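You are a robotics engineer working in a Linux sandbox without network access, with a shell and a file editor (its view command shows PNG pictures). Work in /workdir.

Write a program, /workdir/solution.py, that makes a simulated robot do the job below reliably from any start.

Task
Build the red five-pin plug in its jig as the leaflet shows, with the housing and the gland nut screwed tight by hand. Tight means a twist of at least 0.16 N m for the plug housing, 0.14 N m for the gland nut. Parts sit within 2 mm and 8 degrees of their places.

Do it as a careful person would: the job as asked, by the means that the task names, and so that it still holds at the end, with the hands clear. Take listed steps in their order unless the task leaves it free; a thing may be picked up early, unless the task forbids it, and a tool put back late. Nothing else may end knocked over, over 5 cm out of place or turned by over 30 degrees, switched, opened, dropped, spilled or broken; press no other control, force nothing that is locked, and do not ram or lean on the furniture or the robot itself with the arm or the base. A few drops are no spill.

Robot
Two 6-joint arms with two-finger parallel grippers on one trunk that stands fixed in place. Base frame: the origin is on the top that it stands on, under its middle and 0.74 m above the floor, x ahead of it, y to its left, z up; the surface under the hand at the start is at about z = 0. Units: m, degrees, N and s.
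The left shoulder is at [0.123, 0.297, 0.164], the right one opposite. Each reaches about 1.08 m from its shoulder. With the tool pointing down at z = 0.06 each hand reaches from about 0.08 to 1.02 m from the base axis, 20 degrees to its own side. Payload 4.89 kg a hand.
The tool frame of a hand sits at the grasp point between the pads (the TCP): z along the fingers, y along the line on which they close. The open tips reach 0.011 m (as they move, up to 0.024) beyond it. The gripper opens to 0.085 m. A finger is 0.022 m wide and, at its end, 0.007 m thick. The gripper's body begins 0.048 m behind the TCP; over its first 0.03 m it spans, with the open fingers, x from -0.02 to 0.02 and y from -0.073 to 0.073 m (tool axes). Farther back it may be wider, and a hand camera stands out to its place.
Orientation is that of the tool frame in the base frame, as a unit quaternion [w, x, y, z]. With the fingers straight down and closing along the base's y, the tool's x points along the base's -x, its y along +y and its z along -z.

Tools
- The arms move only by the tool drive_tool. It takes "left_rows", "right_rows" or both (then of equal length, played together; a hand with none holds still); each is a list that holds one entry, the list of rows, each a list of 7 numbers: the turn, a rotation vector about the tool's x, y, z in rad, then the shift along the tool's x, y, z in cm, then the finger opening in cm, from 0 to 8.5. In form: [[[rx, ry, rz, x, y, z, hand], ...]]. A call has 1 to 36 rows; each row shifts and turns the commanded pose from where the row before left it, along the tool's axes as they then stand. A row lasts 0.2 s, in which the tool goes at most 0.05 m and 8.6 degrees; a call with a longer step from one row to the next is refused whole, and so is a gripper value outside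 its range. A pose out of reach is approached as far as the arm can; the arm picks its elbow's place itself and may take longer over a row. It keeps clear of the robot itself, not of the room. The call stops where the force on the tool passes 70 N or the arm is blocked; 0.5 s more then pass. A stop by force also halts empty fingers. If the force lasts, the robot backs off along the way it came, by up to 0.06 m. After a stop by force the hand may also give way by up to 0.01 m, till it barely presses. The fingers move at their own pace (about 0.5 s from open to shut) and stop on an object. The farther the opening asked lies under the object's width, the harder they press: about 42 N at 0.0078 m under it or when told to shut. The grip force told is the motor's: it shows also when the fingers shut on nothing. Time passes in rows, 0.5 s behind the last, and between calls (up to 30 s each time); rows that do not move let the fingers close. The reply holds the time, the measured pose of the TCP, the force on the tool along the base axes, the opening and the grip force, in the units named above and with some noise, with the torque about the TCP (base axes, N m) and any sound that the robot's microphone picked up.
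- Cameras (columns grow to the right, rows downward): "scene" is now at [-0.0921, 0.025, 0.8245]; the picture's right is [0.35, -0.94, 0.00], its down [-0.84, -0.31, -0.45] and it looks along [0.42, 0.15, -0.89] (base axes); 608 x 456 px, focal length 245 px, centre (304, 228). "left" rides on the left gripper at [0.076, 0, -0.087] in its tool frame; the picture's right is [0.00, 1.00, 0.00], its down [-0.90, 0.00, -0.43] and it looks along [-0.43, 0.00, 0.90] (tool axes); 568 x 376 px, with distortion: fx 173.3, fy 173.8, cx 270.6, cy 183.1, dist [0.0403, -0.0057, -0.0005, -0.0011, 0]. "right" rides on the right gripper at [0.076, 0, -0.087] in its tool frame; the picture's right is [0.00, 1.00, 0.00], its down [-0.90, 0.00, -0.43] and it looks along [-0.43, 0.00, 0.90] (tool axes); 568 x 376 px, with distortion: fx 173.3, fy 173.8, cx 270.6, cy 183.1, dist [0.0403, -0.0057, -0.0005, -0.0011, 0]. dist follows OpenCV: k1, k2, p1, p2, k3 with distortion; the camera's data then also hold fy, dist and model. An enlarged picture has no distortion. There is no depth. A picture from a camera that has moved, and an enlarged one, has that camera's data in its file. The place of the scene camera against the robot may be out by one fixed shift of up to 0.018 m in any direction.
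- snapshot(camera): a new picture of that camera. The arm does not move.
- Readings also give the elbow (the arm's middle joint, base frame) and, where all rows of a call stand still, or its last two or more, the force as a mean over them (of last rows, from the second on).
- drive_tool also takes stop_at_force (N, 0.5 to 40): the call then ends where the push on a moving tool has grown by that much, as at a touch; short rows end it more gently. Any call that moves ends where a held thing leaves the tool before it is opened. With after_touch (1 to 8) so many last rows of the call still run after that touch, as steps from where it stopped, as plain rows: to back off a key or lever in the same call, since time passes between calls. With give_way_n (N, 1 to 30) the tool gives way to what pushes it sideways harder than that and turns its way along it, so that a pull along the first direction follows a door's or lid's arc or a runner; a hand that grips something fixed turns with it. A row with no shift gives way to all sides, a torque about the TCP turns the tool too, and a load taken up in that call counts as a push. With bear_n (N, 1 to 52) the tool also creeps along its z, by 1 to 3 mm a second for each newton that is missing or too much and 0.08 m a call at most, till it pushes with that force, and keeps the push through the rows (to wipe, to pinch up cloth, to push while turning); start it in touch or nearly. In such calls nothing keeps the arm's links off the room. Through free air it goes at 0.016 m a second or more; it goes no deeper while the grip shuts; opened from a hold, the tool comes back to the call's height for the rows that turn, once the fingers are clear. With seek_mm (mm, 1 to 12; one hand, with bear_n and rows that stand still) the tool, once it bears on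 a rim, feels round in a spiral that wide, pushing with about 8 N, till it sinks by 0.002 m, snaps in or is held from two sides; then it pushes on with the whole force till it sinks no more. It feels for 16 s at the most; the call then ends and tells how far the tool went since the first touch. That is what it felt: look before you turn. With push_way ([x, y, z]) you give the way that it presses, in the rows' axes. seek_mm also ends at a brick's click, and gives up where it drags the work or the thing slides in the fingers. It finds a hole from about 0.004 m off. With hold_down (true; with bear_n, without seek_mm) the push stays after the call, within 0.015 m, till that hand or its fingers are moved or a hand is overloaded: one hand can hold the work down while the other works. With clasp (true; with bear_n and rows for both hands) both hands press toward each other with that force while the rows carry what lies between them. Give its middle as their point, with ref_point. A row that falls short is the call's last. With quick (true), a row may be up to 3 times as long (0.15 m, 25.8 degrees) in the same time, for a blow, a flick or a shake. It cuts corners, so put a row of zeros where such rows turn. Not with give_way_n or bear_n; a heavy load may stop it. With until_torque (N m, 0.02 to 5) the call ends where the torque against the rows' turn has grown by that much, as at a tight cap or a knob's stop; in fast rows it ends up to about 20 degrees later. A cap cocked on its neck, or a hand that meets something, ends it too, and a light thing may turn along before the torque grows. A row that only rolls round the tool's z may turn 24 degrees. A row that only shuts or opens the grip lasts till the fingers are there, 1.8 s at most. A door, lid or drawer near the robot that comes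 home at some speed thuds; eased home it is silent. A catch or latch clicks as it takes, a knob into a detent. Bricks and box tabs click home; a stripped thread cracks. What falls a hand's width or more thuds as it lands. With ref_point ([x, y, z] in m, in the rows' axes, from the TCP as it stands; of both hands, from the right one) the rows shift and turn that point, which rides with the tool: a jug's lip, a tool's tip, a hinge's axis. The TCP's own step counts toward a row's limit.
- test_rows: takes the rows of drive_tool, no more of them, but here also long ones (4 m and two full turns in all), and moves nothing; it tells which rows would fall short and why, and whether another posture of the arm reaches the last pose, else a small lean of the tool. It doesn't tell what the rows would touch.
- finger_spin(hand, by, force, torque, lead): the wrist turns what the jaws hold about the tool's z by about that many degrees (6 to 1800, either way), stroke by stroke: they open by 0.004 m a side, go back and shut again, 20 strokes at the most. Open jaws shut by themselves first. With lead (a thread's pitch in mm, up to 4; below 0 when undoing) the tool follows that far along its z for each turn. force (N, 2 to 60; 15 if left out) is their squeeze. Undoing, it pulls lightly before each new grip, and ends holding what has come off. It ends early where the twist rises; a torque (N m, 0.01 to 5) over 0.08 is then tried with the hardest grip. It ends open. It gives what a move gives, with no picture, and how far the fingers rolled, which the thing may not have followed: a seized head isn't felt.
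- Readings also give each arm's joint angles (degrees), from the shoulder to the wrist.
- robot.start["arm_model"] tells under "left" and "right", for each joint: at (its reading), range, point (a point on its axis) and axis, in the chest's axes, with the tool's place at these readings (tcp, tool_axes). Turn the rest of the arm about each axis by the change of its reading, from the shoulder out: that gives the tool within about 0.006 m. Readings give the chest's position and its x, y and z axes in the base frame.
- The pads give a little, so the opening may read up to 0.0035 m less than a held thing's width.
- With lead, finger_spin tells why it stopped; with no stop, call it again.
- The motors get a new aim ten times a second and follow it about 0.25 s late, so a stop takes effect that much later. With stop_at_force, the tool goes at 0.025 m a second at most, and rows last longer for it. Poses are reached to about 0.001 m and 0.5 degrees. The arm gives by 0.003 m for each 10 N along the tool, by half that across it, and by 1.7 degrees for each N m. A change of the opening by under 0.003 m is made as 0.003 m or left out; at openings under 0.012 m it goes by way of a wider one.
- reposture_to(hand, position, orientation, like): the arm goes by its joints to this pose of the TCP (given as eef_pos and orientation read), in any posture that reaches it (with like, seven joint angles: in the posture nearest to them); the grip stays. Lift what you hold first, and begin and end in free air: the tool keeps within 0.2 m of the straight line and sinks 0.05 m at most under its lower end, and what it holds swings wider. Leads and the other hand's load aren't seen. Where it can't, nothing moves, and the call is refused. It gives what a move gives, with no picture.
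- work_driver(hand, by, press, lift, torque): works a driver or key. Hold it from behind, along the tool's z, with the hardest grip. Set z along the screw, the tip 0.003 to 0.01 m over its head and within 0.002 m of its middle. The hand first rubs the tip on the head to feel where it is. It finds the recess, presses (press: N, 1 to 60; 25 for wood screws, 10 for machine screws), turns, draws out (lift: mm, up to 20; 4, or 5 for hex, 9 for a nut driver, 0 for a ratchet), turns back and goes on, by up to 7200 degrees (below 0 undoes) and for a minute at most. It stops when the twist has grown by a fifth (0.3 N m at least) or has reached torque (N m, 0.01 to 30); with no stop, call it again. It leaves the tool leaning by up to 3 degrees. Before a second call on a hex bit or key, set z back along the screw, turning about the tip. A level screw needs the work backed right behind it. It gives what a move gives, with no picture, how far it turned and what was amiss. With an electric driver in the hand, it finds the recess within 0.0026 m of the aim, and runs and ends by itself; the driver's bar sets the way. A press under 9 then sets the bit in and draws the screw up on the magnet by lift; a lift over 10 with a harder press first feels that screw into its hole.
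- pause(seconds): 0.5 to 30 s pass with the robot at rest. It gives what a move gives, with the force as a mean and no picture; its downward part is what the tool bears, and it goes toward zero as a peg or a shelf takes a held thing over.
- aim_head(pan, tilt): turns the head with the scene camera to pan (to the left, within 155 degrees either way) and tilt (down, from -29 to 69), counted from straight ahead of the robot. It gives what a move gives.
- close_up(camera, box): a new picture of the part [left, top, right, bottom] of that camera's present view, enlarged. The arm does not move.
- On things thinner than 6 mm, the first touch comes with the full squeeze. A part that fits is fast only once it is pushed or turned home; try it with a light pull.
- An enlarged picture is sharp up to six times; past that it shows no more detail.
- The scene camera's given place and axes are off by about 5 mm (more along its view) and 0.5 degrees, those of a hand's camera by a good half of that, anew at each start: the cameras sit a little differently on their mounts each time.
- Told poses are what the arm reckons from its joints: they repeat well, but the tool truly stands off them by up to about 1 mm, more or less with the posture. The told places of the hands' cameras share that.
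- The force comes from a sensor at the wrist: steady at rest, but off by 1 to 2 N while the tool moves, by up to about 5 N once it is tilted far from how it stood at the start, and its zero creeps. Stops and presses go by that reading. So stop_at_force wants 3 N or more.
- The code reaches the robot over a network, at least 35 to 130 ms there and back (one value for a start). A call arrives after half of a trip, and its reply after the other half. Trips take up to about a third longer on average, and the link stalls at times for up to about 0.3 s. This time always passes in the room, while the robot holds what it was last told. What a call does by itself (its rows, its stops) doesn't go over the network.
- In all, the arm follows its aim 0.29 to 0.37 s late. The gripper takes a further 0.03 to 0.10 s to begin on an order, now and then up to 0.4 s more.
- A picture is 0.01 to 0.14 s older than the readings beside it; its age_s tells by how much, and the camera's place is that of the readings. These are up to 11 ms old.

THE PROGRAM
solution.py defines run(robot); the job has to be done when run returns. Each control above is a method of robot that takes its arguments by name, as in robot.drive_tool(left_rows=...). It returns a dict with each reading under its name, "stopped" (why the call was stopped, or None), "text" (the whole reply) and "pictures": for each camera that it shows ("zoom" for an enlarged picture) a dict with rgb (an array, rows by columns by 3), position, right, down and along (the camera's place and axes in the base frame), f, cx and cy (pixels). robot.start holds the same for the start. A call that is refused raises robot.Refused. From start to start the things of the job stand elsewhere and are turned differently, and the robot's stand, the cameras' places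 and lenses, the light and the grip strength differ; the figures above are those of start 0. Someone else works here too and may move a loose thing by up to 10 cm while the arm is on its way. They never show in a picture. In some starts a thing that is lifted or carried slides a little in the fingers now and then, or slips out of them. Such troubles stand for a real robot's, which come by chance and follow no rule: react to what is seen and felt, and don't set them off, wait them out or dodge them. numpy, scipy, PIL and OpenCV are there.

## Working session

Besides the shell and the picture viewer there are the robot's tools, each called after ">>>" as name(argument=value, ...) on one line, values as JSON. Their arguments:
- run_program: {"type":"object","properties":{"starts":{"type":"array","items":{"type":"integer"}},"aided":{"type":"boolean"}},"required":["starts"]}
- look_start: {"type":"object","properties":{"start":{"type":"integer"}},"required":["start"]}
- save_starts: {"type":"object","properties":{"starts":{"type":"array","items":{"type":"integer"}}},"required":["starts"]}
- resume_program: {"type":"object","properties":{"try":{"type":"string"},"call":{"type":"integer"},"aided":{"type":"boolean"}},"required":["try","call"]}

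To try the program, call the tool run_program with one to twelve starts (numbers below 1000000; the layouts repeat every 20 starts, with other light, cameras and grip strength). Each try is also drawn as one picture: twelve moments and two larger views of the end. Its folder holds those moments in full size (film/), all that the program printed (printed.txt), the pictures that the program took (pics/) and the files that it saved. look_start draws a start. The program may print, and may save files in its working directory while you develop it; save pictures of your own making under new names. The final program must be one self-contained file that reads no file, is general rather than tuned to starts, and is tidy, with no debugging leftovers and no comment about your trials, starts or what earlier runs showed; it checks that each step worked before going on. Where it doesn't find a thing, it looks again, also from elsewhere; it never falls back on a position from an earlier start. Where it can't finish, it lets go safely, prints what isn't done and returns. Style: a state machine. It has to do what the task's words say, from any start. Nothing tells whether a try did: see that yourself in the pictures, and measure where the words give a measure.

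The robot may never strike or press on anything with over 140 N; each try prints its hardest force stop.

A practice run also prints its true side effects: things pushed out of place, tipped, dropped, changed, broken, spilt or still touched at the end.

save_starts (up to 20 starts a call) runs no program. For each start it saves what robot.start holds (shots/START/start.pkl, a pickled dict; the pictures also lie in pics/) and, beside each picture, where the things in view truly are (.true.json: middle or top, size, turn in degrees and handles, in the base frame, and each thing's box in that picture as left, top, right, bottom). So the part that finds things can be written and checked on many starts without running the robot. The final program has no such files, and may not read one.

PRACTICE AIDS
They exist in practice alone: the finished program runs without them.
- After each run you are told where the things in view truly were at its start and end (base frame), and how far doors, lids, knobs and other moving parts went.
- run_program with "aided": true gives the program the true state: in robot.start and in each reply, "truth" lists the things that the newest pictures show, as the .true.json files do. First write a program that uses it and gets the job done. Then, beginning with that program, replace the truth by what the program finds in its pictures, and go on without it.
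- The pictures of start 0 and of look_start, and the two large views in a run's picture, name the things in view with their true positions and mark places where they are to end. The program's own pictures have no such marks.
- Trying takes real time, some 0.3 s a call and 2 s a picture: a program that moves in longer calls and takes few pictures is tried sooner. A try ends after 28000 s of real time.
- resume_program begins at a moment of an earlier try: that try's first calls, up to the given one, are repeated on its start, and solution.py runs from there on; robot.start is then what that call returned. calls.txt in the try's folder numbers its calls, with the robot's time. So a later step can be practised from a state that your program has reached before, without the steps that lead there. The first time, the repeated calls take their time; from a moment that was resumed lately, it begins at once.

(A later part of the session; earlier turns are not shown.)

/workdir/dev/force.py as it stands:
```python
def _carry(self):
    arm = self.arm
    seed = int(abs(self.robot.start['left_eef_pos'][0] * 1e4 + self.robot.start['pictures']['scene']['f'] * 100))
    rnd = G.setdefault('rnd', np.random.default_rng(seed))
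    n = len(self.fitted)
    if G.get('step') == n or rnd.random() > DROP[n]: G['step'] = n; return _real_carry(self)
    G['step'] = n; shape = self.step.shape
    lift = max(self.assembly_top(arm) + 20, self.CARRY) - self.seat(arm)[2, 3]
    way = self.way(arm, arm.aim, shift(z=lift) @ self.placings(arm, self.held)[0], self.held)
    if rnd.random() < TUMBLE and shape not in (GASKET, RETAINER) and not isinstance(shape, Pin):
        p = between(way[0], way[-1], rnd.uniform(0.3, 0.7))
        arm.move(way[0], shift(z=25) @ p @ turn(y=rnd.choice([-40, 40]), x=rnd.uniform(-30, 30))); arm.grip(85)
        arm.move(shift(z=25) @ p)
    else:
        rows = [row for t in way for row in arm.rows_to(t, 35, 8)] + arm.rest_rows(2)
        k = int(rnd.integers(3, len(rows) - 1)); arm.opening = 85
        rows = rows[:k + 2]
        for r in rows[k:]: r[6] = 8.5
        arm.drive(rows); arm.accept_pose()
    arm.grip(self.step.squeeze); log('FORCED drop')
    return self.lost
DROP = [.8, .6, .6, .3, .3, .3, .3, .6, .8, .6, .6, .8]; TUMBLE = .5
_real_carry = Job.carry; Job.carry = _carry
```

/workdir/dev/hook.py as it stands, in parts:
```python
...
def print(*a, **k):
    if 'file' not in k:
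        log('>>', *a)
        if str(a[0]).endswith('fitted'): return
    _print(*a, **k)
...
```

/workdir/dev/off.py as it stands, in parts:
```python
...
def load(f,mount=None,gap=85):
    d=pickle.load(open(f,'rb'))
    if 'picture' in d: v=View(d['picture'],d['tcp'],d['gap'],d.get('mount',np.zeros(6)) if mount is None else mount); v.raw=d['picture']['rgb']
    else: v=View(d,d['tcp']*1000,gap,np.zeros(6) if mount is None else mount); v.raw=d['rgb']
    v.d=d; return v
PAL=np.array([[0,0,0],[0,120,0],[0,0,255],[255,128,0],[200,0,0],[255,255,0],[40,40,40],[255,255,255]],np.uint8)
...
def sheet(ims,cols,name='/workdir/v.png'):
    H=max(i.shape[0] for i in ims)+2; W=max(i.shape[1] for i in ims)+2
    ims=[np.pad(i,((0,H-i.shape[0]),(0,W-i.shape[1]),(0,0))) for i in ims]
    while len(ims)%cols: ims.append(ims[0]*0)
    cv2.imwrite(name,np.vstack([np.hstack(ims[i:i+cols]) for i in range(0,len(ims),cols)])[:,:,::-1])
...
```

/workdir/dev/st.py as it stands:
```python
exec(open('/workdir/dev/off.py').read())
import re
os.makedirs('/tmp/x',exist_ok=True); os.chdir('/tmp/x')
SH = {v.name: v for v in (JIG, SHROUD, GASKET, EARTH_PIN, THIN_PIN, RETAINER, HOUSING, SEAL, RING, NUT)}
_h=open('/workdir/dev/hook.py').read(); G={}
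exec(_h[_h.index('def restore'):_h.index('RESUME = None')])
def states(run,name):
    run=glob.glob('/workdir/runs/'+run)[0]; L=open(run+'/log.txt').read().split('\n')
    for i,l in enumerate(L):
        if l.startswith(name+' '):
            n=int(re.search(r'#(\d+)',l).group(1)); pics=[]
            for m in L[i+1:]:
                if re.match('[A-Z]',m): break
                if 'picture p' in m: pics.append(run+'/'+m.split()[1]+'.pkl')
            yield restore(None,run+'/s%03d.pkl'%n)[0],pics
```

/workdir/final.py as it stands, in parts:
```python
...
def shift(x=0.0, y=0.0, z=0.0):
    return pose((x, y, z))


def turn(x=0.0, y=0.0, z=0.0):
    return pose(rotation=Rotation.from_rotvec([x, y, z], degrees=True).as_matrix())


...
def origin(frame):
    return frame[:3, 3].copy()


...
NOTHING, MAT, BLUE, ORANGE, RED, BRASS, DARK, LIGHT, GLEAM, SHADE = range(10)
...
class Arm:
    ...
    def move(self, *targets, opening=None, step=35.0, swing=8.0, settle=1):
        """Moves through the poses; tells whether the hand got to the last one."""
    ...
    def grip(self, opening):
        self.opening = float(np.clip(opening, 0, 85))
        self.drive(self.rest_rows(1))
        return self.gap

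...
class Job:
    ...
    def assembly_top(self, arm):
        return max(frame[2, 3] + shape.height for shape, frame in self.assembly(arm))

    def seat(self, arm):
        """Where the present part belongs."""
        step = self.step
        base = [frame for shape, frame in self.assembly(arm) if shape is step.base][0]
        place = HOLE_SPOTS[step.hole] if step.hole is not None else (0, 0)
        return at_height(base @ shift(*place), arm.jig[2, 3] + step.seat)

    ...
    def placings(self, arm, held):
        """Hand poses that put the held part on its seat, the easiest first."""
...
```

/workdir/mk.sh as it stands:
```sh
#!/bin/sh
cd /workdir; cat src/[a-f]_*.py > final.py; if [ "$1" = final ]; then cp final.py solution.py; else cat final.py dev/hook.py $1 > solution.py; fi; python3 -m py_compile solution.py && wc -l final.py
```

```bash
cd /workdir && python3 - <<'E'
s=open('dev/force.py').read()
s=s.replace('''    if rnd.random() < TUMBLE and''','''    if rnd.random() < NEAR:
        entry = self.assembly_top(arm) + 4 - self.seat(arm)[2, 3]
        p = shift(*rnd.normal(0, 5, 2), min(lift, entry + rnd.uniform(3, 30))) @ self.placings(arm, self.held)[0]
        arm.move(*way, p @ turn(y=rnd.normal(0, 6), x=rnd.normal(0, 4))); arm.grip(85); arm.move(shift(z=30) @ p)
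    elif rnd.random() < TUMBLE and''').replace('TUMBLE = .5','TUMBLE = .4; NEAR = .5').replace('DROP = [.8, .6, .6, .3, .3, .3, .3, .6, .8, .6, .6, .8]','DROP = [.6, .6, .5, .3, .3, .3, .3, .6, .6, .6, .6, .6]')
open('dev/force.py','w').write(s)
E
./mk.sh dev/force.py
```

```text
1590 final.py
```

>>> run_program(starts=[14,15,16,17,18,19,0,3], aided=true)

```text
start 14: the program ran to its end; ended at 1268 s after 492 calls; force stops 1, the hardest at 70 N; side effects: none; picture: runs/034_start14/film.png
truly, at the start (base frame, m): plug shroud middle [0.308, 0.201, 0.031], turned -92.0 degrees; pin retainer middle [0.367, -0.159, 0.01], turned -86.0 degrees; gasket middle [0.226, 0.205, 0.007], turned -92.0 degrees; cable seal middle [0.371, -0.223, 0.013], turned -86.0 degrees; clamp ring middle [0.375, -0.275, 0.01], turned -86.0 degrees; plug housing middle [0.311, 0.286, 0.036], turned -92.0 degrees; gland nut middle [0.229, 0.292, 0.017], turned -92.0 degrees; five-pin plug leaflet middle [0.563, -0.021, 0.133], turned -86.0 degrees; gland tray middle [0.371, -0.213, 0.007], turned -86.0 degrees; scorched tier middle [0.38, -0.54, 0.021], turned -90.0 degrees; tower lid middle [0.275, -0.54, 0.007], turned -90.0 degrees; socket tier middle [0.38, -0.64, 0.021], turned -90.0 degrees; housing tray middle [0.269, 0.245, 0.007], turned -92.0 degrees; charger tier middle [0.275, -0.64, 0.015], turned -90.0 degrees
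truly, at the end (base frame, m): plug shroud middle [0.298, 0.0, 0.039], turned -90.0 degrees; pin retainer middle [0.3, 0.0, 0.071], turned -90.0 degrees; gasket middle [0.3, 0.0, 0.052], turned 34.0 degrees; cable seal middle [0.3, 0.0, 0.118], turned -86.0 degrees; clamp ring middle [0.3, 0.001, 0.124], turned -84.0 degrees; plug housing middle [0.3, 0.0, 0.087], turned -91.0 degrees; gland nut middle [0.3, 0.0, 0.123], turned -78.0 degrees; scorched tier middle [0.38, -0.54, 0.021], turned -90.0 degrees; housing tray middle [0.27, 0.245, 0.007], turned -92.0 degrees; tower lid middle [0.275, -0.54, 0.007], turned -90.0 degrees; gland tray middle [0.371, -0.213, 0.007], turned -86.0 degrees; socket tier middle [0.38, -0.64, 0.021], turned -90.0 degrees; charger tier middle [0.275, -0.64, 0.015], turned -90.0 degrees; electric cross screwdriver middle [0.339, 0.77, 0.159], turned -90.0 degrees
gasket: slipped out of the fingers
thin pin: slipped out of the fingers
thin pin: slipped out of the fingers
retainer: slipped out of the fingers
clamp ring: slipped out of the fingers
gland nut: slipped out of the fingers
The plug is built.
real 2930 s, pictures 96

start 15: the program ran to its end; ended at 2245 s after 778 calls; force stops 0; side effects: none; picture: runs/034_start15/film.png
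truly, at the start (base frame, m): plug shroud middle [0.203, 0.131, 0.031], turned -99.0 degrees; pin retainer middle [0.269, -0.214, 0.01], turned -95.0 degrees; gasket middle [0.122, 0.146, 0.007], turned -99.0 degrees; cable seal middle [0.263, -0.278, 0.013], turned -95.0 degrees; clamp ring middle [0.259, -0.33, 0.01], turned -95.0 degrees; plug housing middle [0.216, 0.215, 0.036], turned -99.0 degrees; gland nut middle [0.136, 0.232, 0.017], turned -99.0 degrees; five-pin plug leaflet middle [0.463, 0.055, 0.133], turned -94.0 degrees; scorched tier middle [0.28, -0.59, 0.021], turned -90.0 degrees; tower leaflet middle [0.514, -0.83, 0.133], turned -90.0 degrees; socket tier middle [0.28, -0.69, 0.021], turned -90.0 degrees; tower lid middle [0.175, -0.59, 0.007], turned -90.0 degrees; charger tier middle [0.175, -0.69, 0.015], turned -90.0 degrees; gland tray middle [0.264, -0.269, 0.007], turned -95.0 degrees
truly, at the end (base frame, m): plug shroud middle [0.198, -0.05, 0.039], turned -89.0 degrees; gasket middle [0.199, -0.05, 0.052], turned -114.0 degrees; cable seal middle [0.2, -0.051, 0.118], turned -93.0 degrees; plug housing middle [0.2, -0.05, 0.087], turned -93.0 degrees; gland nut middle [0.2, -0.05, 0.123], turned 166.0 degrees; scorched tier middle [0.28, -0.59, 0.021], turned -90.0 degrees; gland tray middle [0.264, -0.269, 0.007], turned -95.0 degrees; five-pin plug leaflet middle [0.463, 0.055, 0.133], turned -94.0 degrees; housing tray middle [0.17, 0.183, 0.007], turned -98.0 degrees; tower lid middle [0.175, -0.59, 0.007], turned -90.0 degrees; socket tier middle [0.28, -0.69, 0.021], turned -90.0 degrees; pin holder middle [0.133, -0.234, 0.014], turned -76.0 degrees; electric cross screwdriver middle [0.239, 0.72, 0.159], turned -90.0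 degrees; charger tier middle [0.175, -0.69, 0.015], turned -90.0 degrees
truly, parts that move: way bar (green end pushed in: it drives in; red: o slides from -5 (shut) to 5 (open) mm: 5 at the start, 5 to 5 on the way, 5 at the end
shroud: slipped out of the fingers
shroud: slipped out of the fingers
earth pin: slipped out of the fingers
retainer: slipped out of the fingers
housing: slipped out of the fingers
gland nut: slipped out of the fingers
The plug is built.
real 5337 s, pictures 134

start 16: the program ran to its end; ended at 2061 s after 513 calls; force stops 0; side effects: none; picture: runs/034_start16/film.png
truly, at the start (base frame, m): plug shroud middle [0.322, 0.206, 0.031], turned -59.0 degrees; pin retainer middle [0.38, -0.127, 0.01], turned -82.0 degrees; gasket middle [0.251, 0.164, 0.007], turned -59.0 degrees; cable seal middle [0.39, -0.192, 0.013], turned -82.0 degrees; clamp ring middle [0.397, -0.243, 0.01], turned -82.0 degrees; plug housing middle [0.278, 0.279, 0.036], turned -59.0 degrees; gland nut middle [0.206, 0.239, 0.017], turned -59.0 degrees; five-pin plug leaflet middle [0.597, -0.116, 0.133], turned -93.0 degrees; gland tray middle [0.388, -0.182, 0.007], turned -82.0 degrees; scorched tier middle [0.38, -0.54, 0.021], turned -90.0 degrees; housing tray middle [0.265, 0.222, 0.007], turned -59.0 degrees
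truly, at the end (base frame, m): plug shroud middle [0.297, 0.006, 0.045], turned -118.0 degrees; pin retainer middle [0.38, -0.127, 0.01], turned -82.0 degrees; gasket middle [0.251, 0.164, 0.007], turned -59.0 degrees; cable seal middle [0.39, -0.192, 0.013], turned -82.0 degrees; clamp ring middle [0.397, -0.243, 0.01], turned -82.0 degrees; thick earth pin middle [0.202, -0.068, 0.038], turned -62.0 degrees; thin pin middle [0.173, -0.015, 0.038], turned -62.0 degrees; thin pin middle [0.187, -0.041, 0.038], turned -62.0 degrees; thin pin middle [0.216, -0.094, 0.038], turned -62.0 degrees; thin pin middle [0.23, -0.121, 0.038], turned -62.0 degrees; plug housing middle [0.278, 0.279, 0.036], turned -59.0 degrees; gland nut middle [0.206, 0.239, 0.017], turned -59.0 degrees; scorched tier middle [0.38, -0.54, 0.021], turned -90.0 degrees; tower lid middle [0.275, -0.54, 0.007], turned -90.0 degrees; gland tray middle [0.388, -0.182, 0.007], turned -82.0 degrees; socket tier middle [0.38, -0.64, 0.021], turned -90.0 degrees
shroud: slipped out of the fingers
Stopped: too many tries to find it. Not done: shroud, gasket, earth pin, thin pin, thin pin, thin pin, thin pin, retainer, housing, cable seal, clamp ring, gland nut.
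real 5126 s, pictures 158

start 17: the program ran to its end; ended at 1210 s after 468 calls; force stops 0; side effects: none; picture: runs/034_start17/film.png
truly, at the start (base frame, m): plug shroud middle [0.249, 0.146, 0.031], turned -86.0 degrees; pin retainer middle [0.255, -0.148, 0.01], turned -85.0 degrees; gasket middle [0.167, 0.141, 0.007], turned -86.0 degrees; cable seal middle [0.26, -0.213, 0.013], turned -85.0 degrees; clamp ring middle [0.264, -0.265, 0.01], turned -85.0 degrees; plug housing middle [0.242, 0.231, 0.036], turned -86.0 degrees; gland nut middle [0.16, 0.228, 0.017], turned -86.0 degrees; five-pin plug leaflet middle [0.454, 0.052, 0.133], turned -89.0 degrees; scorched tier middle [0.28, -0.54, 0.021], turned -90.0 degrees
truly, at the end (base frame, m): plug shroud middle [0.198, 0.0, 0.039], turned -90.0 degrees; pin retainer middle [0.255, -0.148, 0.01], turned -85.0 degrees; gasket middle [0.2, 0.001, 0.052], turned -85.0 degrees; cable seal middle [0.26, -0.213, 0.013], turned -85.0 degrees; clamp ring middle [0.264, -0.265, 0.01], turned -85.0 degrees; thick earth pin middle [0.097, 0.03, 0.005], turned 50.0 degrees; thin pin middle [0.08, -0.065, 0.038], turned -73.0 degrees; thin pin middle [0.089, -0.094, 0.038], turned -73.0 degrees; thin pin middle [0.106, -0.151, 0.038], turned -73.0 degrees; thin pin middle [0.115, -0.18, 0.038], turned -73.0 degrees; plug housing middle [0.242, 0.231, 0.036], turned -86.0 degrees; gland nut middle [0.16, 0.228, 0.017], turned -86.0 degrees; pin holder middle [0.098, -0.122, 0.014], turned -73.0 degrees; housing tray middle [0.205, 0.186, 0.007], turned -86.0 degrees; five-pin plug leaflet middle [0.454, 0.052, 0.133], turned -89.0 degrees; electric cross screwdriver middle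 [0.239, 0.77, 0.159], turned -90.0 degrees
shroud: slipped out of the fingers
gasket: slipped out of the fingers
earth pin: slipped out of the fingers
Stopped: too many tries to retrieve it. Not done: earth pin, thin pin, thin pin, thin pin, thin pin, retainer, housing, cable seal, clamp ring, gland nut.
real 3065 s, pictures 82

start 18: the program ran to its end; ended at 851 s after 265 calls; force stops 0; side effects: none; picture: runs/034_start18/film.png
truly, at the start (base frame, m): plug shroud middle [0.341, 0.15, 0.031], turned -119.0 degrees; pin retainer middle [0.411, -0.164, 0.01], turned -110.0 degrees; gasket middle [0.269, 0.191, 0.007], turned -119.0 degrees; cable seal middle [0.389, -0.225, 0.013], turned -110.0 degrees; clamp ring middle [0.371, -0.274, 0.01], turned -110.0 degrees; plug housing middle [0.381, 0.225, 0.036], turned -119.0 degrees; gland nut middle [0.311, 0.267, 0.017], turned -119.0 degrees; five-pin plug leaflet middle [0.601, -0.009, 0.133], turned -93.0 degrees; scorched tier middle [0.38, -0.54, 0.021], turned -90.0 degrees; socket tier middle [0.38, -0.64, 0.021], turned -90.0 degrees; tower lid middle [0.275, -0.54, 0.007], turned -90.0 degrees; gland tray middle [0.392, -0.216, 0.007], turned -110.0 degrees; charger tier middle [0.275, -0.64, 0.015], turned -90.0 degrees; tower leaflet middle [0.614, -0.78, 0.133], turned -90.0 degrees; housing tray middle [0.326, 0.207, 0.007], turned -119.0 degrees; tower foot middle [0.305, -0.78, 0.07], turned -90.0 degrees
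truly, at the end (base frame, m): plug shroud middle [0.298, 0.0, 0.039], turned -90.0 degrees; pin retainer middle [0.411, -0.164, 0.01], turned -110.0 degrees; gasket middle [0.3, 0.0, 0.052], turned -120.0 degrees; cable seal middle [0.389, -0.225, 0.013], turned -110.0 degrees; clamp ring middle [0.371, -0.274, 0.01], turned -110.0 degrees; thick earth pin middle [0.228, 0.026, 0.005], turned 128.0 degrees; thin pin middle [0.203, -0.112, 0.038], turned -122.0 degrees; thin pin middle [0.187, -0.137, 0.038], turned -122.0 degrees; thin pin middle [0.156, -0.188, 0.038], turned -122.0 degrees; thin pin middle [0.14, -0.214, 0.038], turned -122.0 degrees; plug housing middle [0.381, 0.225, 0.036], turned -119.0 degrees; gland nut middle [0.311, 0.267, 0.017], turned -119.0 degrees; housing tray middle [0.326, 0.207, 0.007], turned -119.0 degrees; pin holder middle [0.171, -0.163, 0.014], turned -122.0 degrees; electric cross screwdriver middle [0.339, 0.77, 0.159], turned -90.0 degrees
earth pin: slipped out of the fingers
earth pin: slipped out of the fingers
Stopped: too many tries to retrieve it. Not done: earth pin, thin pin, thin pin, thin pin, thin pin, retainer, housing, cable seal, clamp ring, gland nut.
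real 2415 s, pictures 74

start 19: the program ran to its end; ended at 1507 s after 403 calls; force stops 0; side effects: none; picture: runs/034_start19/film.png
truly, at the start (base frame, m): plug shroud middle [0.31, 0.189, 0.031], turned -77.0 degrees; pin retainer middle [0.373, -0.174, 0.01], turned -103.0 degrees; gasket middle [0.229, 0.171, 0.007], turned -77.0 degrees; cable seal middle [0.358, -0.237, 0.013], turned -103.0 degrees; clamp ring middle [0.347, -0.288, 0.01], turned -103.0 degrees; plug housing middle [0.289, 0.272, 0.036], turned -77.0 degrees; gland nut middle [0.209, 0.256, 0.017], turned -77.0 degrees; five-pin plug leaflet middle [0.591, -0.019, 0.133], turned -85.0 degrees; scorched tier middle [0.38, -0.54, 0.021], turned -90.0 degrees; gland tray middle [0.361, -0.228, 0.007], turned -103.0 degrees; tower lid middle [0.275, -0.54, 0.007], turned -90.0 degrees; socket tier middle [0.38, -0.64, 0.021], turned -90.0 degrees; charger tier middle [0.275, -0.64, 0.015], turned -90.0 degrees; pin holder middle [0.189, -0.16, 0.014], turned -60.0 degrees
truly, at the end (base frame, m): plug shroud middle [0.298, -0.007, 0.044], turned -1.0 degrees; pin retainer middle [0.373, -0.174, 0.01], turned -103.0 degrees; gasket middle [0.229, 0.171, 0.007], turned -77.0 degrees; cable seal middle [0.358, -0.237, 0.013], turned -103.0 degrees; clamp ring middle [0.347, -0.288, 0.01], turned -103.0 degrees; thick earth pin middle [0.189, -0.16, 0.038], turned -60.0 degrees; thin pin middle [0.159, -0.108, 0.038], turned -60.0 degrees; thin pin middle [0.174, -0.134, 0.038], turned -60.0 degrees; thin pin middle [0.204, -0.186, 0.038], turned -60.0 degrees; thin pin middle [0.22, -0.212, 0.038], turned -60.0 degrees; plug housing middle [0.289,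 0.272, 0.036], turned -77.0 degrees; gland nut middle [0.209, 0.256, 0.017], turned -77.0 degrees; scorched tier middle [0.38, -0.54, 0.021], turned -90.0 degrees; gland tray middle [0.361, -0.228, 0.007], turned -103.0 degrees; tower lid middle [0.275, -0.54, 0.007], turned -90.0 degrees; socket tier middle [0.38, -0.64, 0.021], turned -90.0 degrees
shroud: slipped out of the fingers
Stopped: too many tries to find it. Not done: shroud, gasket, earth pin, thin pin, thin pin, thin pin, thin pin, retainer, housing, cable seal, clamp ring, gland nut.
real 3841 s, pictures 122

start 0: the program ran to its end; ended at 1184 s after 535 calls; force stops 1, the hardest at 70 N; side effects: none; picture: runs/034_start0/film.png
truly, at the start (base frame, m): plug shroud middle [0.316, 0.352, 0.031], turned -99.0 degrees; pin retainer middle [0.373, -0.035, 0.01], turned -78.0 degrees; gasket middle [0.234, 0.367, 0.007], turned -99.0 degrees; cable seal middle [0.386, -0.099, 0.013], turned -78.0 degrees; clamp ring middle [0.397, -0.149, 0.01], turned -78.0 degrees; plug housing middle [0.329, 0.436, 0.036], turned -99.0 degrees; gland nut middle [0.248, 0.453, 0.017], turned -99.0 degrees; five-pin plug leaflet middle [0.588, 0.102, 0.133], turned -94.0 degrees; gland tray middle [0.384, -0.089, 0.007], turned -78.0 degrees; housing tray middle [0.282, 0.401, 0.007], turned -99.0 degrees
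truly, at the end (base frame, m): plug shroud middle [0.297, 0.15, 0.039], turned -89.0 degrees; pin retainer middle [0.299, 0.15, 0.071], turned -89.0 degrees; gasket middle [0.3, 0.149, 0.052], turned -123.0 degrees; cable seal middle [0.3, 0.15, 0.118], turned -76.0 degrees; plug housing middle [0.3, 0.15, 0.087], turned -99.0 degrees; gland nut middle [0.3, 0.15, 0.123], turned -90.0 degrees; scorched tier middle [0.38, -0.39, 0.021], turned -90.0 degrees; housing tray middle [0.282, 0.401, 0.007], turned -99.0 degrees; gland tray middle [0.384, -0.089, 0.007], turned -78.0 degrees; tower lid middle [0.275, -0.39, 0.007], turned -90.0 degrees; socket tier middle [0.38, -0.49, 0.021], turned -90.0 degrees; charger tier middle [0.275, -0.49, 0.015], turned -90.0 degrees; electric cross screwdriver middle [0.339, 0.92, 0.159], turned -90.0 degrees
truly, parts that move: electric cross screwdriver shaft turns from 0 (shut) to 360 (open) degrees: 0 at the start, 0 to 0 on the way, 0 at the end
shroud: slipped out of the fingers
earth pin: slipped out of the fingers
retainer: slipped out of the fingers
gland nut: slipped out of the fingers
The plug is built.
real 2900 s, pictures 84

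start 3: the program ran to its end; ended at 857 s after 373 calls; force stops 0; side effects: none; picture: runs/034_start3/film.png
truly, at the start (base frame, m): plug shroud middle [0.315, 0.295, 0.031], turned -77.0 degrees; pin retainer middle [0.316, -0.045, 0.01], turned -88.0 degrees; gasket middle [0.235, 0.276, 0.007], turned -77.0 degrees; cable seal middle [0.319, -0.11, 0.013], turned -88.0 degrees; clamp ring middle [0.321, -0.162, 0.01], turned -88.0 degrees; plug housing middle [0.295, 0.377, 0.036], turned -77.0 degrees; gland nut middle [0.214, 0.361, 0.017], turned -77.0 degrees; five-pin plug leaflet middle [0.512, 0.086, 0.133], turned -91.0 degrees; housing tray middle [0.266, 0.327, 0.007], turned -77.0 degrees; gland tray middle [0.318, -0.1, 0.007], turned -88.0 degrees
truly, at the end (base frame, m): plug shroud middle [0.198, 0.1, 0.039], turned -90.0 degrees; pin retainer middle [0.2, 0.099, 0.071], turned -90.0 degrees; gasket middle [0.2, 0.099, 0.052], turned -82.0 degrees; cable seal middle [0.2, 0.099, 0.118], turned -90.0 degrees; clamp ring middle [0.201, 0.099, 0.124], turned -74.0 degrees; plug housing middle [0.2, 0.1, 0.087], turned -77.0 degrees; gland nut middle [0.2, 0.1, 0.123], turned -108.0 degrees; scorched tier middle [0.28, -0.44, 0.021], turned -90.0 degrees; housing tray middle [0.266, 0.327, 0.007], turned -77.0 degrees; gland tray middle [0.318, -0.1, 0.007], turned -88.0 degrees; tower lid middle [0.175, -0.44, 0.007], turned -90.0 degrees; socket tier middle [0.28, -0.54, 0.021], turned -90.0 degrees; pin holder middle [0.122, -0.093, 0.014], turned -68.0 degrees; charger tier middle [0.175, -0.54, 0.015], turned -90.0 degrees
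retainer: slipped out of the fingers
gland nut: slipped out of the fingers
The plug is built.
real 2074 s, pictures 65
```

```bash
cd /workdir; python3 dev/sum.py 034 | cut -c1-330; for s in 16 19; do sed -n '/FORCED/,$p' runs/034_start$s/log.txt | grep "TRUE plug shroud\|on seat\|fallen\|leads\|picture\|^[A-Z]" | grep -v "^SEARCH" | sed 's/ real.*//; s/^ *//' | cut -c1-100 | head -24; done; for s in 14 0; do grep -B12 -A3 "70 N\|passed" runs/034_start$s/log.txt | grep -v "miss .*deg $" | sed 's/ real.*//; s/^ *//' | cut -c1-170; done
```

```text
034_start0 shroud:sapXvsseRDsseRDs!B!!B!!B!sassap!70!clirv | gasket:sa(30)pclirv | earth pin:sa(15)pXv | thin pin:sapcli~rvPv | thin pin:sa(15)pclirv | thin pin:sa(30)pclirv | retainer:sapXvsseRDsseapclirv | gland nut:sa(15)pXsse(15)a(15)pclirwv | The plug is built.
034_start3 gasket:sa(30)pclirv | retainer:sapXv | housing:sa(15)pclirwv | clamp ring:sapaapclirv | gland nut:sa(30)pXvsseRDsseapclirwv | The plug is built.
034_start14 gasket:sapXvsseRsseRDsse!70!apclirv | thin pin:sapXvsseRclirv | thin pin:saassssapXvsseRclirv | retainer:sapXvsseapclirv | clamp ring:sapXv | gland nut:sa(15)pXsse(15)a(15)pclirwv | The plug is built.
034_start15 shroud:sapXsseRsseRsseRsseRDXsseRsseRsseRsseRsseRDsseRDssesapclirv | gasket:sapclirvPv | earth pin:ssa(15)pXsseRclirv | thin pin:sa(15)pclirv | thin pin:sa(30)pclirv | retainer:sapXvsseRDsse!B!apclirv | housing:sapXvwv | clamp ring:sa(15)pclirv | gland nut:sa(15)pXsseRDsseRDsseRDsseapclirwv | The plug is built.
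034_start16 shroud:sapXvsssessesessssesssesssssesessssssessesessssssesssssesessssssessesessssssessssessesessssssessesessssssesssssesessssG Stopped: too many tries to find it. Not done: shroud, gasket, earth pin, thin pin, thin
034_start17 shroud:sapXvsse!B!RD!B!!B!ssapclirv | gasket:sapXsseapclirv | earth pin:sapXvsseRsseRsseRsseRsseRsseRsseRsseRsseRsseRsseRG Stopped: too many tries to retrieve it. Not done: earth pin, thin pin, thin pin, thin p
034_start18 gasket:sapclirvPv | earth pin:sapXvsseRDXvsseRsseRsseRsseRsseRsseRsseRsseRsseRsseRG Stopped: too many tries to retrieve it. Not done: earth pin, thin pin, thin pin, thin p
034_start19 shroud:sapXvsssssssssesssssesessssssssssssesssssesessssssssssssessssessesesssssessssssssesssssesessssG Stopped: too many tries to find it. Not done: shroud, gasket, earth pin, thin pin, thin
FORCED drop
LOST [shroud] #70
INSPECT [shroud] #70
picture p019 at [299.8   0.4  49. ]
TRUE plug shroud [297.   6.  45.] yaw -118.0 tilt 76 [0.006, 0.083]
on seat [-1.2 -3.6 11.3] tilt 8.0 high 152 support 0.17
picture p020 at [299.8   0.4  49. ]
on seat [-2.7 -1.8  9.3] tilt 16.8 high -151 support 0.17
picture p021 at [299.8   0.4   0. ]
leads []
picture p022 at [ 209.8 -169.6    0. ]
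leads [[303.0, 8.0, 52.0]]
EXAMINE [shroud] #81
picture p023 at [302.9   8.5  52.1]
picture p024 at [302.9   8.5  52.1]
picture p025 at [302.9   8.5  52.1]
fallen 0.63 [303.7  11.7  58.2] tilt 69.0 toward 99
picture p026 at [ 409.8 -169.6    0. ]
leads [[303.0, 11.0, 29.0], [307.0, 0.0, 52.0]]
EXAMINE [shroud] #93
picture p027 at [303.4  11.3  28.5]
picture p028 at [303.4  11.3  28.5]
picture p029 at [303.4  11.3  28.5]
fallen 1.28 [299.3   6.4  45. ] tilt 75.1 toward 99
FORCED drop
LOST [shroud] #68
INSPECT [shroud] #68
picture p019 at [300.3   0.4  48.8]
TRUE plug shroud [298.  -7.  44.] yaw -1.0 tilt 76 [0.003, 0.086]
on seat [-0.3  1.8  6.2] tilt 10.8 high 154 support 0.15
picture p020 at [300.3   0.4  48.8]
on seat [-1.9  2.7  9.4] tilt 16.7 high 99 support 0.16
picture p021 at [300.3   0.4   0. ]
leads []
picture p022 at [ 210.3 -169.6    0. ]
leads []
picture p023 at [ 410.3 -169.6    0. ]
leads []
picture p024 at [210.3 260.4   0. ]
leads []
picture p025 at [410.3 260.4   0. ]
leads []
picture p026 at [300.3   0.4   0. ]
leads []
picture p027 at [ 210.3 -169.6    0. ]
leads []
picture p028 at [ 410.3 -169.6    0. ]
leads [[289.0, 7.0, 29.0]]
picture p032 at [409.  -50.5   0. ]
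TRUE gasket [408. -51.   3.] yaw 33.0 tilt 0 [0.0, 0.006]
seen gasket 2.15 [407.3 -50.6   0. ] yaw 0.0 tilt 0.0
seen retainer 1.95 [ 366.4 -158.6    4. ] yaw -176.2 tilt 0.0
seen cable seal 2.16 [ 370.8 -223.4    4. ] yaw 0.0 tilt 0.0
seen thin pin 1.74 [ 369.7 -244.7    4. ] yaw 0.0 tilt 0.0
leads [[408.0, -51.0, 5.0], [282.0, -52.0, 5.0], [230.0, -156.0, 5.0]]
SEARCH [gasket] #139
EXAMINE [gasket] #139
#141 371s drive r [408.1 -50.6 115. ] gap 85.3 F [0.5, -0.2, 0.8] Tz 0.02  
picture p033 at [407.9 -51.3   4.8]
#144 377s drive r [537.8 -50.6 382.5] gap 85.3 F [-0.8, -1.6, -1.5] Tz -0.13 stopped in row 23 (right hand): the force on the tool passed its limit at 70 N (the readings 
miss [-18.7   0.7 370.6] 8.3 deg FAILED
#146 383s drive r [ 426.2 -149.6  114.5] gap 85.3 F [0.3, 0.2, 0.2] Tz 0.03  ['the right wrist leant on something, up to 10 N']
SEARCH [shroud] #148
APPROACH [shroud] #148
plan left heading -90 lean 0 shorts 0
#150 372s drive l [478.1 409.6 103.3] gap 85.3 F [-0.3, 0.3, 0.2] Tz 0.02  ['hardest press of base, trunk or arm so far: 68 N']
picture p032 at [478.3 409.7  26.5]
seen shroud 1.90 [480.5 410.2  -0. ] yaw 5.9 tilt 0.0
PICK [shroud] #151
take left [480.5 410.2  48. ] h -89 pitch 0 roll 0 shorts 0
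#152 376s drive l [480.8 410.4 103.5] gap 70.5 F [-0.5, 0.1, 0.0] Tz 0.02  ['hardest press of base, trunk or arm so far: 68 N']
#153 380s drive l [481.1 410.2  47.6] gap 70.5 F [0.1, 0.1, 0.6] Tz 0.02  ['hardest press of base, trunk or arm so far: 68 N']
#154 380s drive l [481.  410.2  49.7] gap 55.7 F [-0.5, -0.1, 0.6] Tz -0.01 stopped in row 1 (left hand): the force on the tool passed its limit at 70 N (the readings are
CARRY [shroud] #154
#156 387s drive l [300.8 149.4 134. ] gap 55.7 F [0.2, 0.8, -0.8] Tz 0.01  ['hardest press of base, trunk or arm so far: 68 N']
```

```bash
cd /workdir && grep -c "" /dev/null; for r in runs/03[34]_* runs/028_*; do n=$(grep -c "leant on\|hardest press" $r/log.txt); [ $n -gt 0 ] && echo $r $n; done; sed -n '/^SET_DOWN .shroud. #1[0-9][0-9]/,/^APPROACH/p' runs/034_start0/log.txt | grep -v "miss .*deg $\|seen\|TRUE" | sed 's/ real.*//; s/^ *//' | cut -c1-260 | head -24; grep -h -B3 "FAILED" runs/034_start17/log.txt runs/034_start15/log.txt | grep -v "miss .*deg $\|seen\|TRUE" | sed 's/ real.*//; s/^ *//' | cut -c1-230 | head -30
```

```text
0
runs/034_start0 205
runs/034_start14 2
runs/034_start15 131
runs/034_start17 169
runs/028_start11 168
runs/028_start13 274
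SET_DOWN [shroud] #101
place [422.7  90.   45.1] h 0 pitch -2 roll 0 part tilt 102
#102 235s drive r [423.   89.8  57.6] gap 55.1 F [-0.3, -0.7, 0.4] Tz 0.03  
#103 238s drive r [422.8  90.   44.4] gap 55.1 F [0.2, -0.7, 1.5] Tz 0.05 stopped in row 8 (right hand): TOUCH; 's line, as far along as the tool got 
#104 239s drive r [422.8  90.   44.4] gap 70.5 F [0.4, -0.7, 1.4] Tz 0.04  
#105 240s drive r [422.7  89.8 112.3] gap 70.5 F [0.1, -0.4, 0.2] Tz 0.03  
SEARCH [shroud] #105
#107 244s drive r [444.9 134.1 339.8] gap 85.3 F [0.2, -0.5, 0.8] Tz 0.03  
picture p025 at [420.4  90.2   0. ]
leads [[413.0, 83.0, 29.0]]
SEARCH [shroud] #108
EXAMINE [shroud] #108
#110 260s drive r [412.9  82.7 128.7] gap 85.3 F [-0.2, -0.1, 1.6] Tz 0.03  
picture p026 at [412.6  82.9  28.5]
#113 265s drive r [430.2 -15.8 129.1] gap 85.3 F [-0.2, 0.3, 1.1] Tz 0.03  
picture p027 at [412.6  82.9  28.5]
#116 267s drive r [413.   83.  128.5] gap 85.3 F [-0.1, -0.6, 0.4] Tz 0.02  
picture p028 at [412.6  82.9  28.5]
fallen 1.94 [420.1  82.7  29.3] tilt 103.4 toward 177
RETRIEVE [shroud] #117
#118 301s drive r [ 340.1 -230.   330.1] gap 85.3 F [-0.5, 0.1, 1.0] Tz 0.02  
#123 308s drive l [421.9  82.5  93.2] gap 85.3 F [1.9, 1.3, -0.1] Tz -0.09  
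take left [422.7  82.5  40.3] h -3 pitch -33 roll 0 shorts 2
#124 310s drive l [421.8  82.6  93.1] gap 65.3 F [1.8, 1.3, -0.1] Tz -0.1  
picture p022 at [319.8  70.8  28.5]
#79 184s drive r [437.7  71.3 382.5] gap 85.2 F [-0.4, -0.4, -0.3] Tz -0.04 stopped in row 18 (right hand): the arm was blocked (forearm on something outside); the commanded pose is now the measured one ['the right forearm leant o
miss [-23.5   0.5 354. ] 8.2 deg FAILED
--
SET_DOWN [shroud] #91
place [ 406.  -320.    23.9] h 0 pitch 70 roll 0 part tilt 0
#92 242s drive r [ 379.9 -266.   380.9] gap 56.0 F [-0.5, -0.6, -1.0] Tz -0.07 stopped in row 28 (right hand): the arm was blocked; the commanded pose is now the measured one ['the right wrist leant on something, up to 103 N', 'ha
miss [-26.1  54.  345. ] 16.0 deg FAILED
--
SET_DOWN [shroud] #154
place [122.4  22.8  39.1] h -30 pitch 38 roll 0 part tilt 102
#155 464s drive l [213.6  39.  136.3] gap 0.0 F [1.4, 0.9, 0.3] Tz -0.05 stopped in row 7 (left hand): the held thing left the tool; the commanded pose is now the measured one 
miss [91.2 16.2 85.2] 59.5 deg FAILED
--
picture p099 at [309.9 -49.1   7.5]
#552 1515s drive r [428.5 -47.3 384.6] gap 85.3 F [0.5, -1.4, 0.6] Tz -0.13 stopped in row 23 (right hand): the arm was blocked (hand on something outside); the commanded pose is now the measured one ['the right wrist leant on som
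miss [-40.7   1.8 359.2] 9.5 deg FAILED
```

```bash
cd /workdir && cat > dev/t24.py <<'E'
exec(open('/workdir/dev/st.py').read())
ims=[]
for run in ('034_start0','034_start17','034_start18','034_start15'):
    j=[j for j,p in states(run,'PICK')][1]; b=j.bench
    im=PAL[b.floor][::-1,::-1].copy()
    for p in b.leaflet:
        i,k=((p-b.cells[0,0])[:2]/b.CELL).astype(int); im[im.shape[0]-1-i,im.shape[1]-1-k]=(255,0,255)
    col=int((j.jig[1,3]+440+700)/2.5); m=np.flatnonzero((b.floor==MAT).sum(1)>30)
    print(run,origin(j.jig),'mat x',b.cells[m[0],0,0],b.cells[m[-1],0,0]); ims.append(im)
sheet(ims,2)
d=pickle.load(open('/workdir/runs/034_start0/p032.pkl','rb')); print([t for t in d['truth'] if 'shroud' in t['name'] or 'leaflet' in t['name']])
E
python3 dev/t24.py
```

```text
034_start0 [300.09 149.64  11.56] mat x 85.0 727.5
034_start17 [200.08   0.03  11.62] mat x -40.0 637.5
034_start18 [300.3    0.17  11.49] mat x 85.0 577.5
034_start15 [199.9  -49.99  11.37] mat x -35.0 637.5
[{'name': 'plug shroud', 'centre': [0.483, 0.411, 0.027], 'size': [0.056, 0.06, 0.053], 'yaw': 96.0, 'tilt': 0, 'foot_top_z': [0.0, 0.053]}, {'name': 'five-pin plug leaflet', 'centre': [0.588, 0.102, 0.133], 'size': [0.42, 0.193, 0.265], 'yaw': -94.0, 'tilt': 0, 'foot_top_z': [0.0, 0.265]}]
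```

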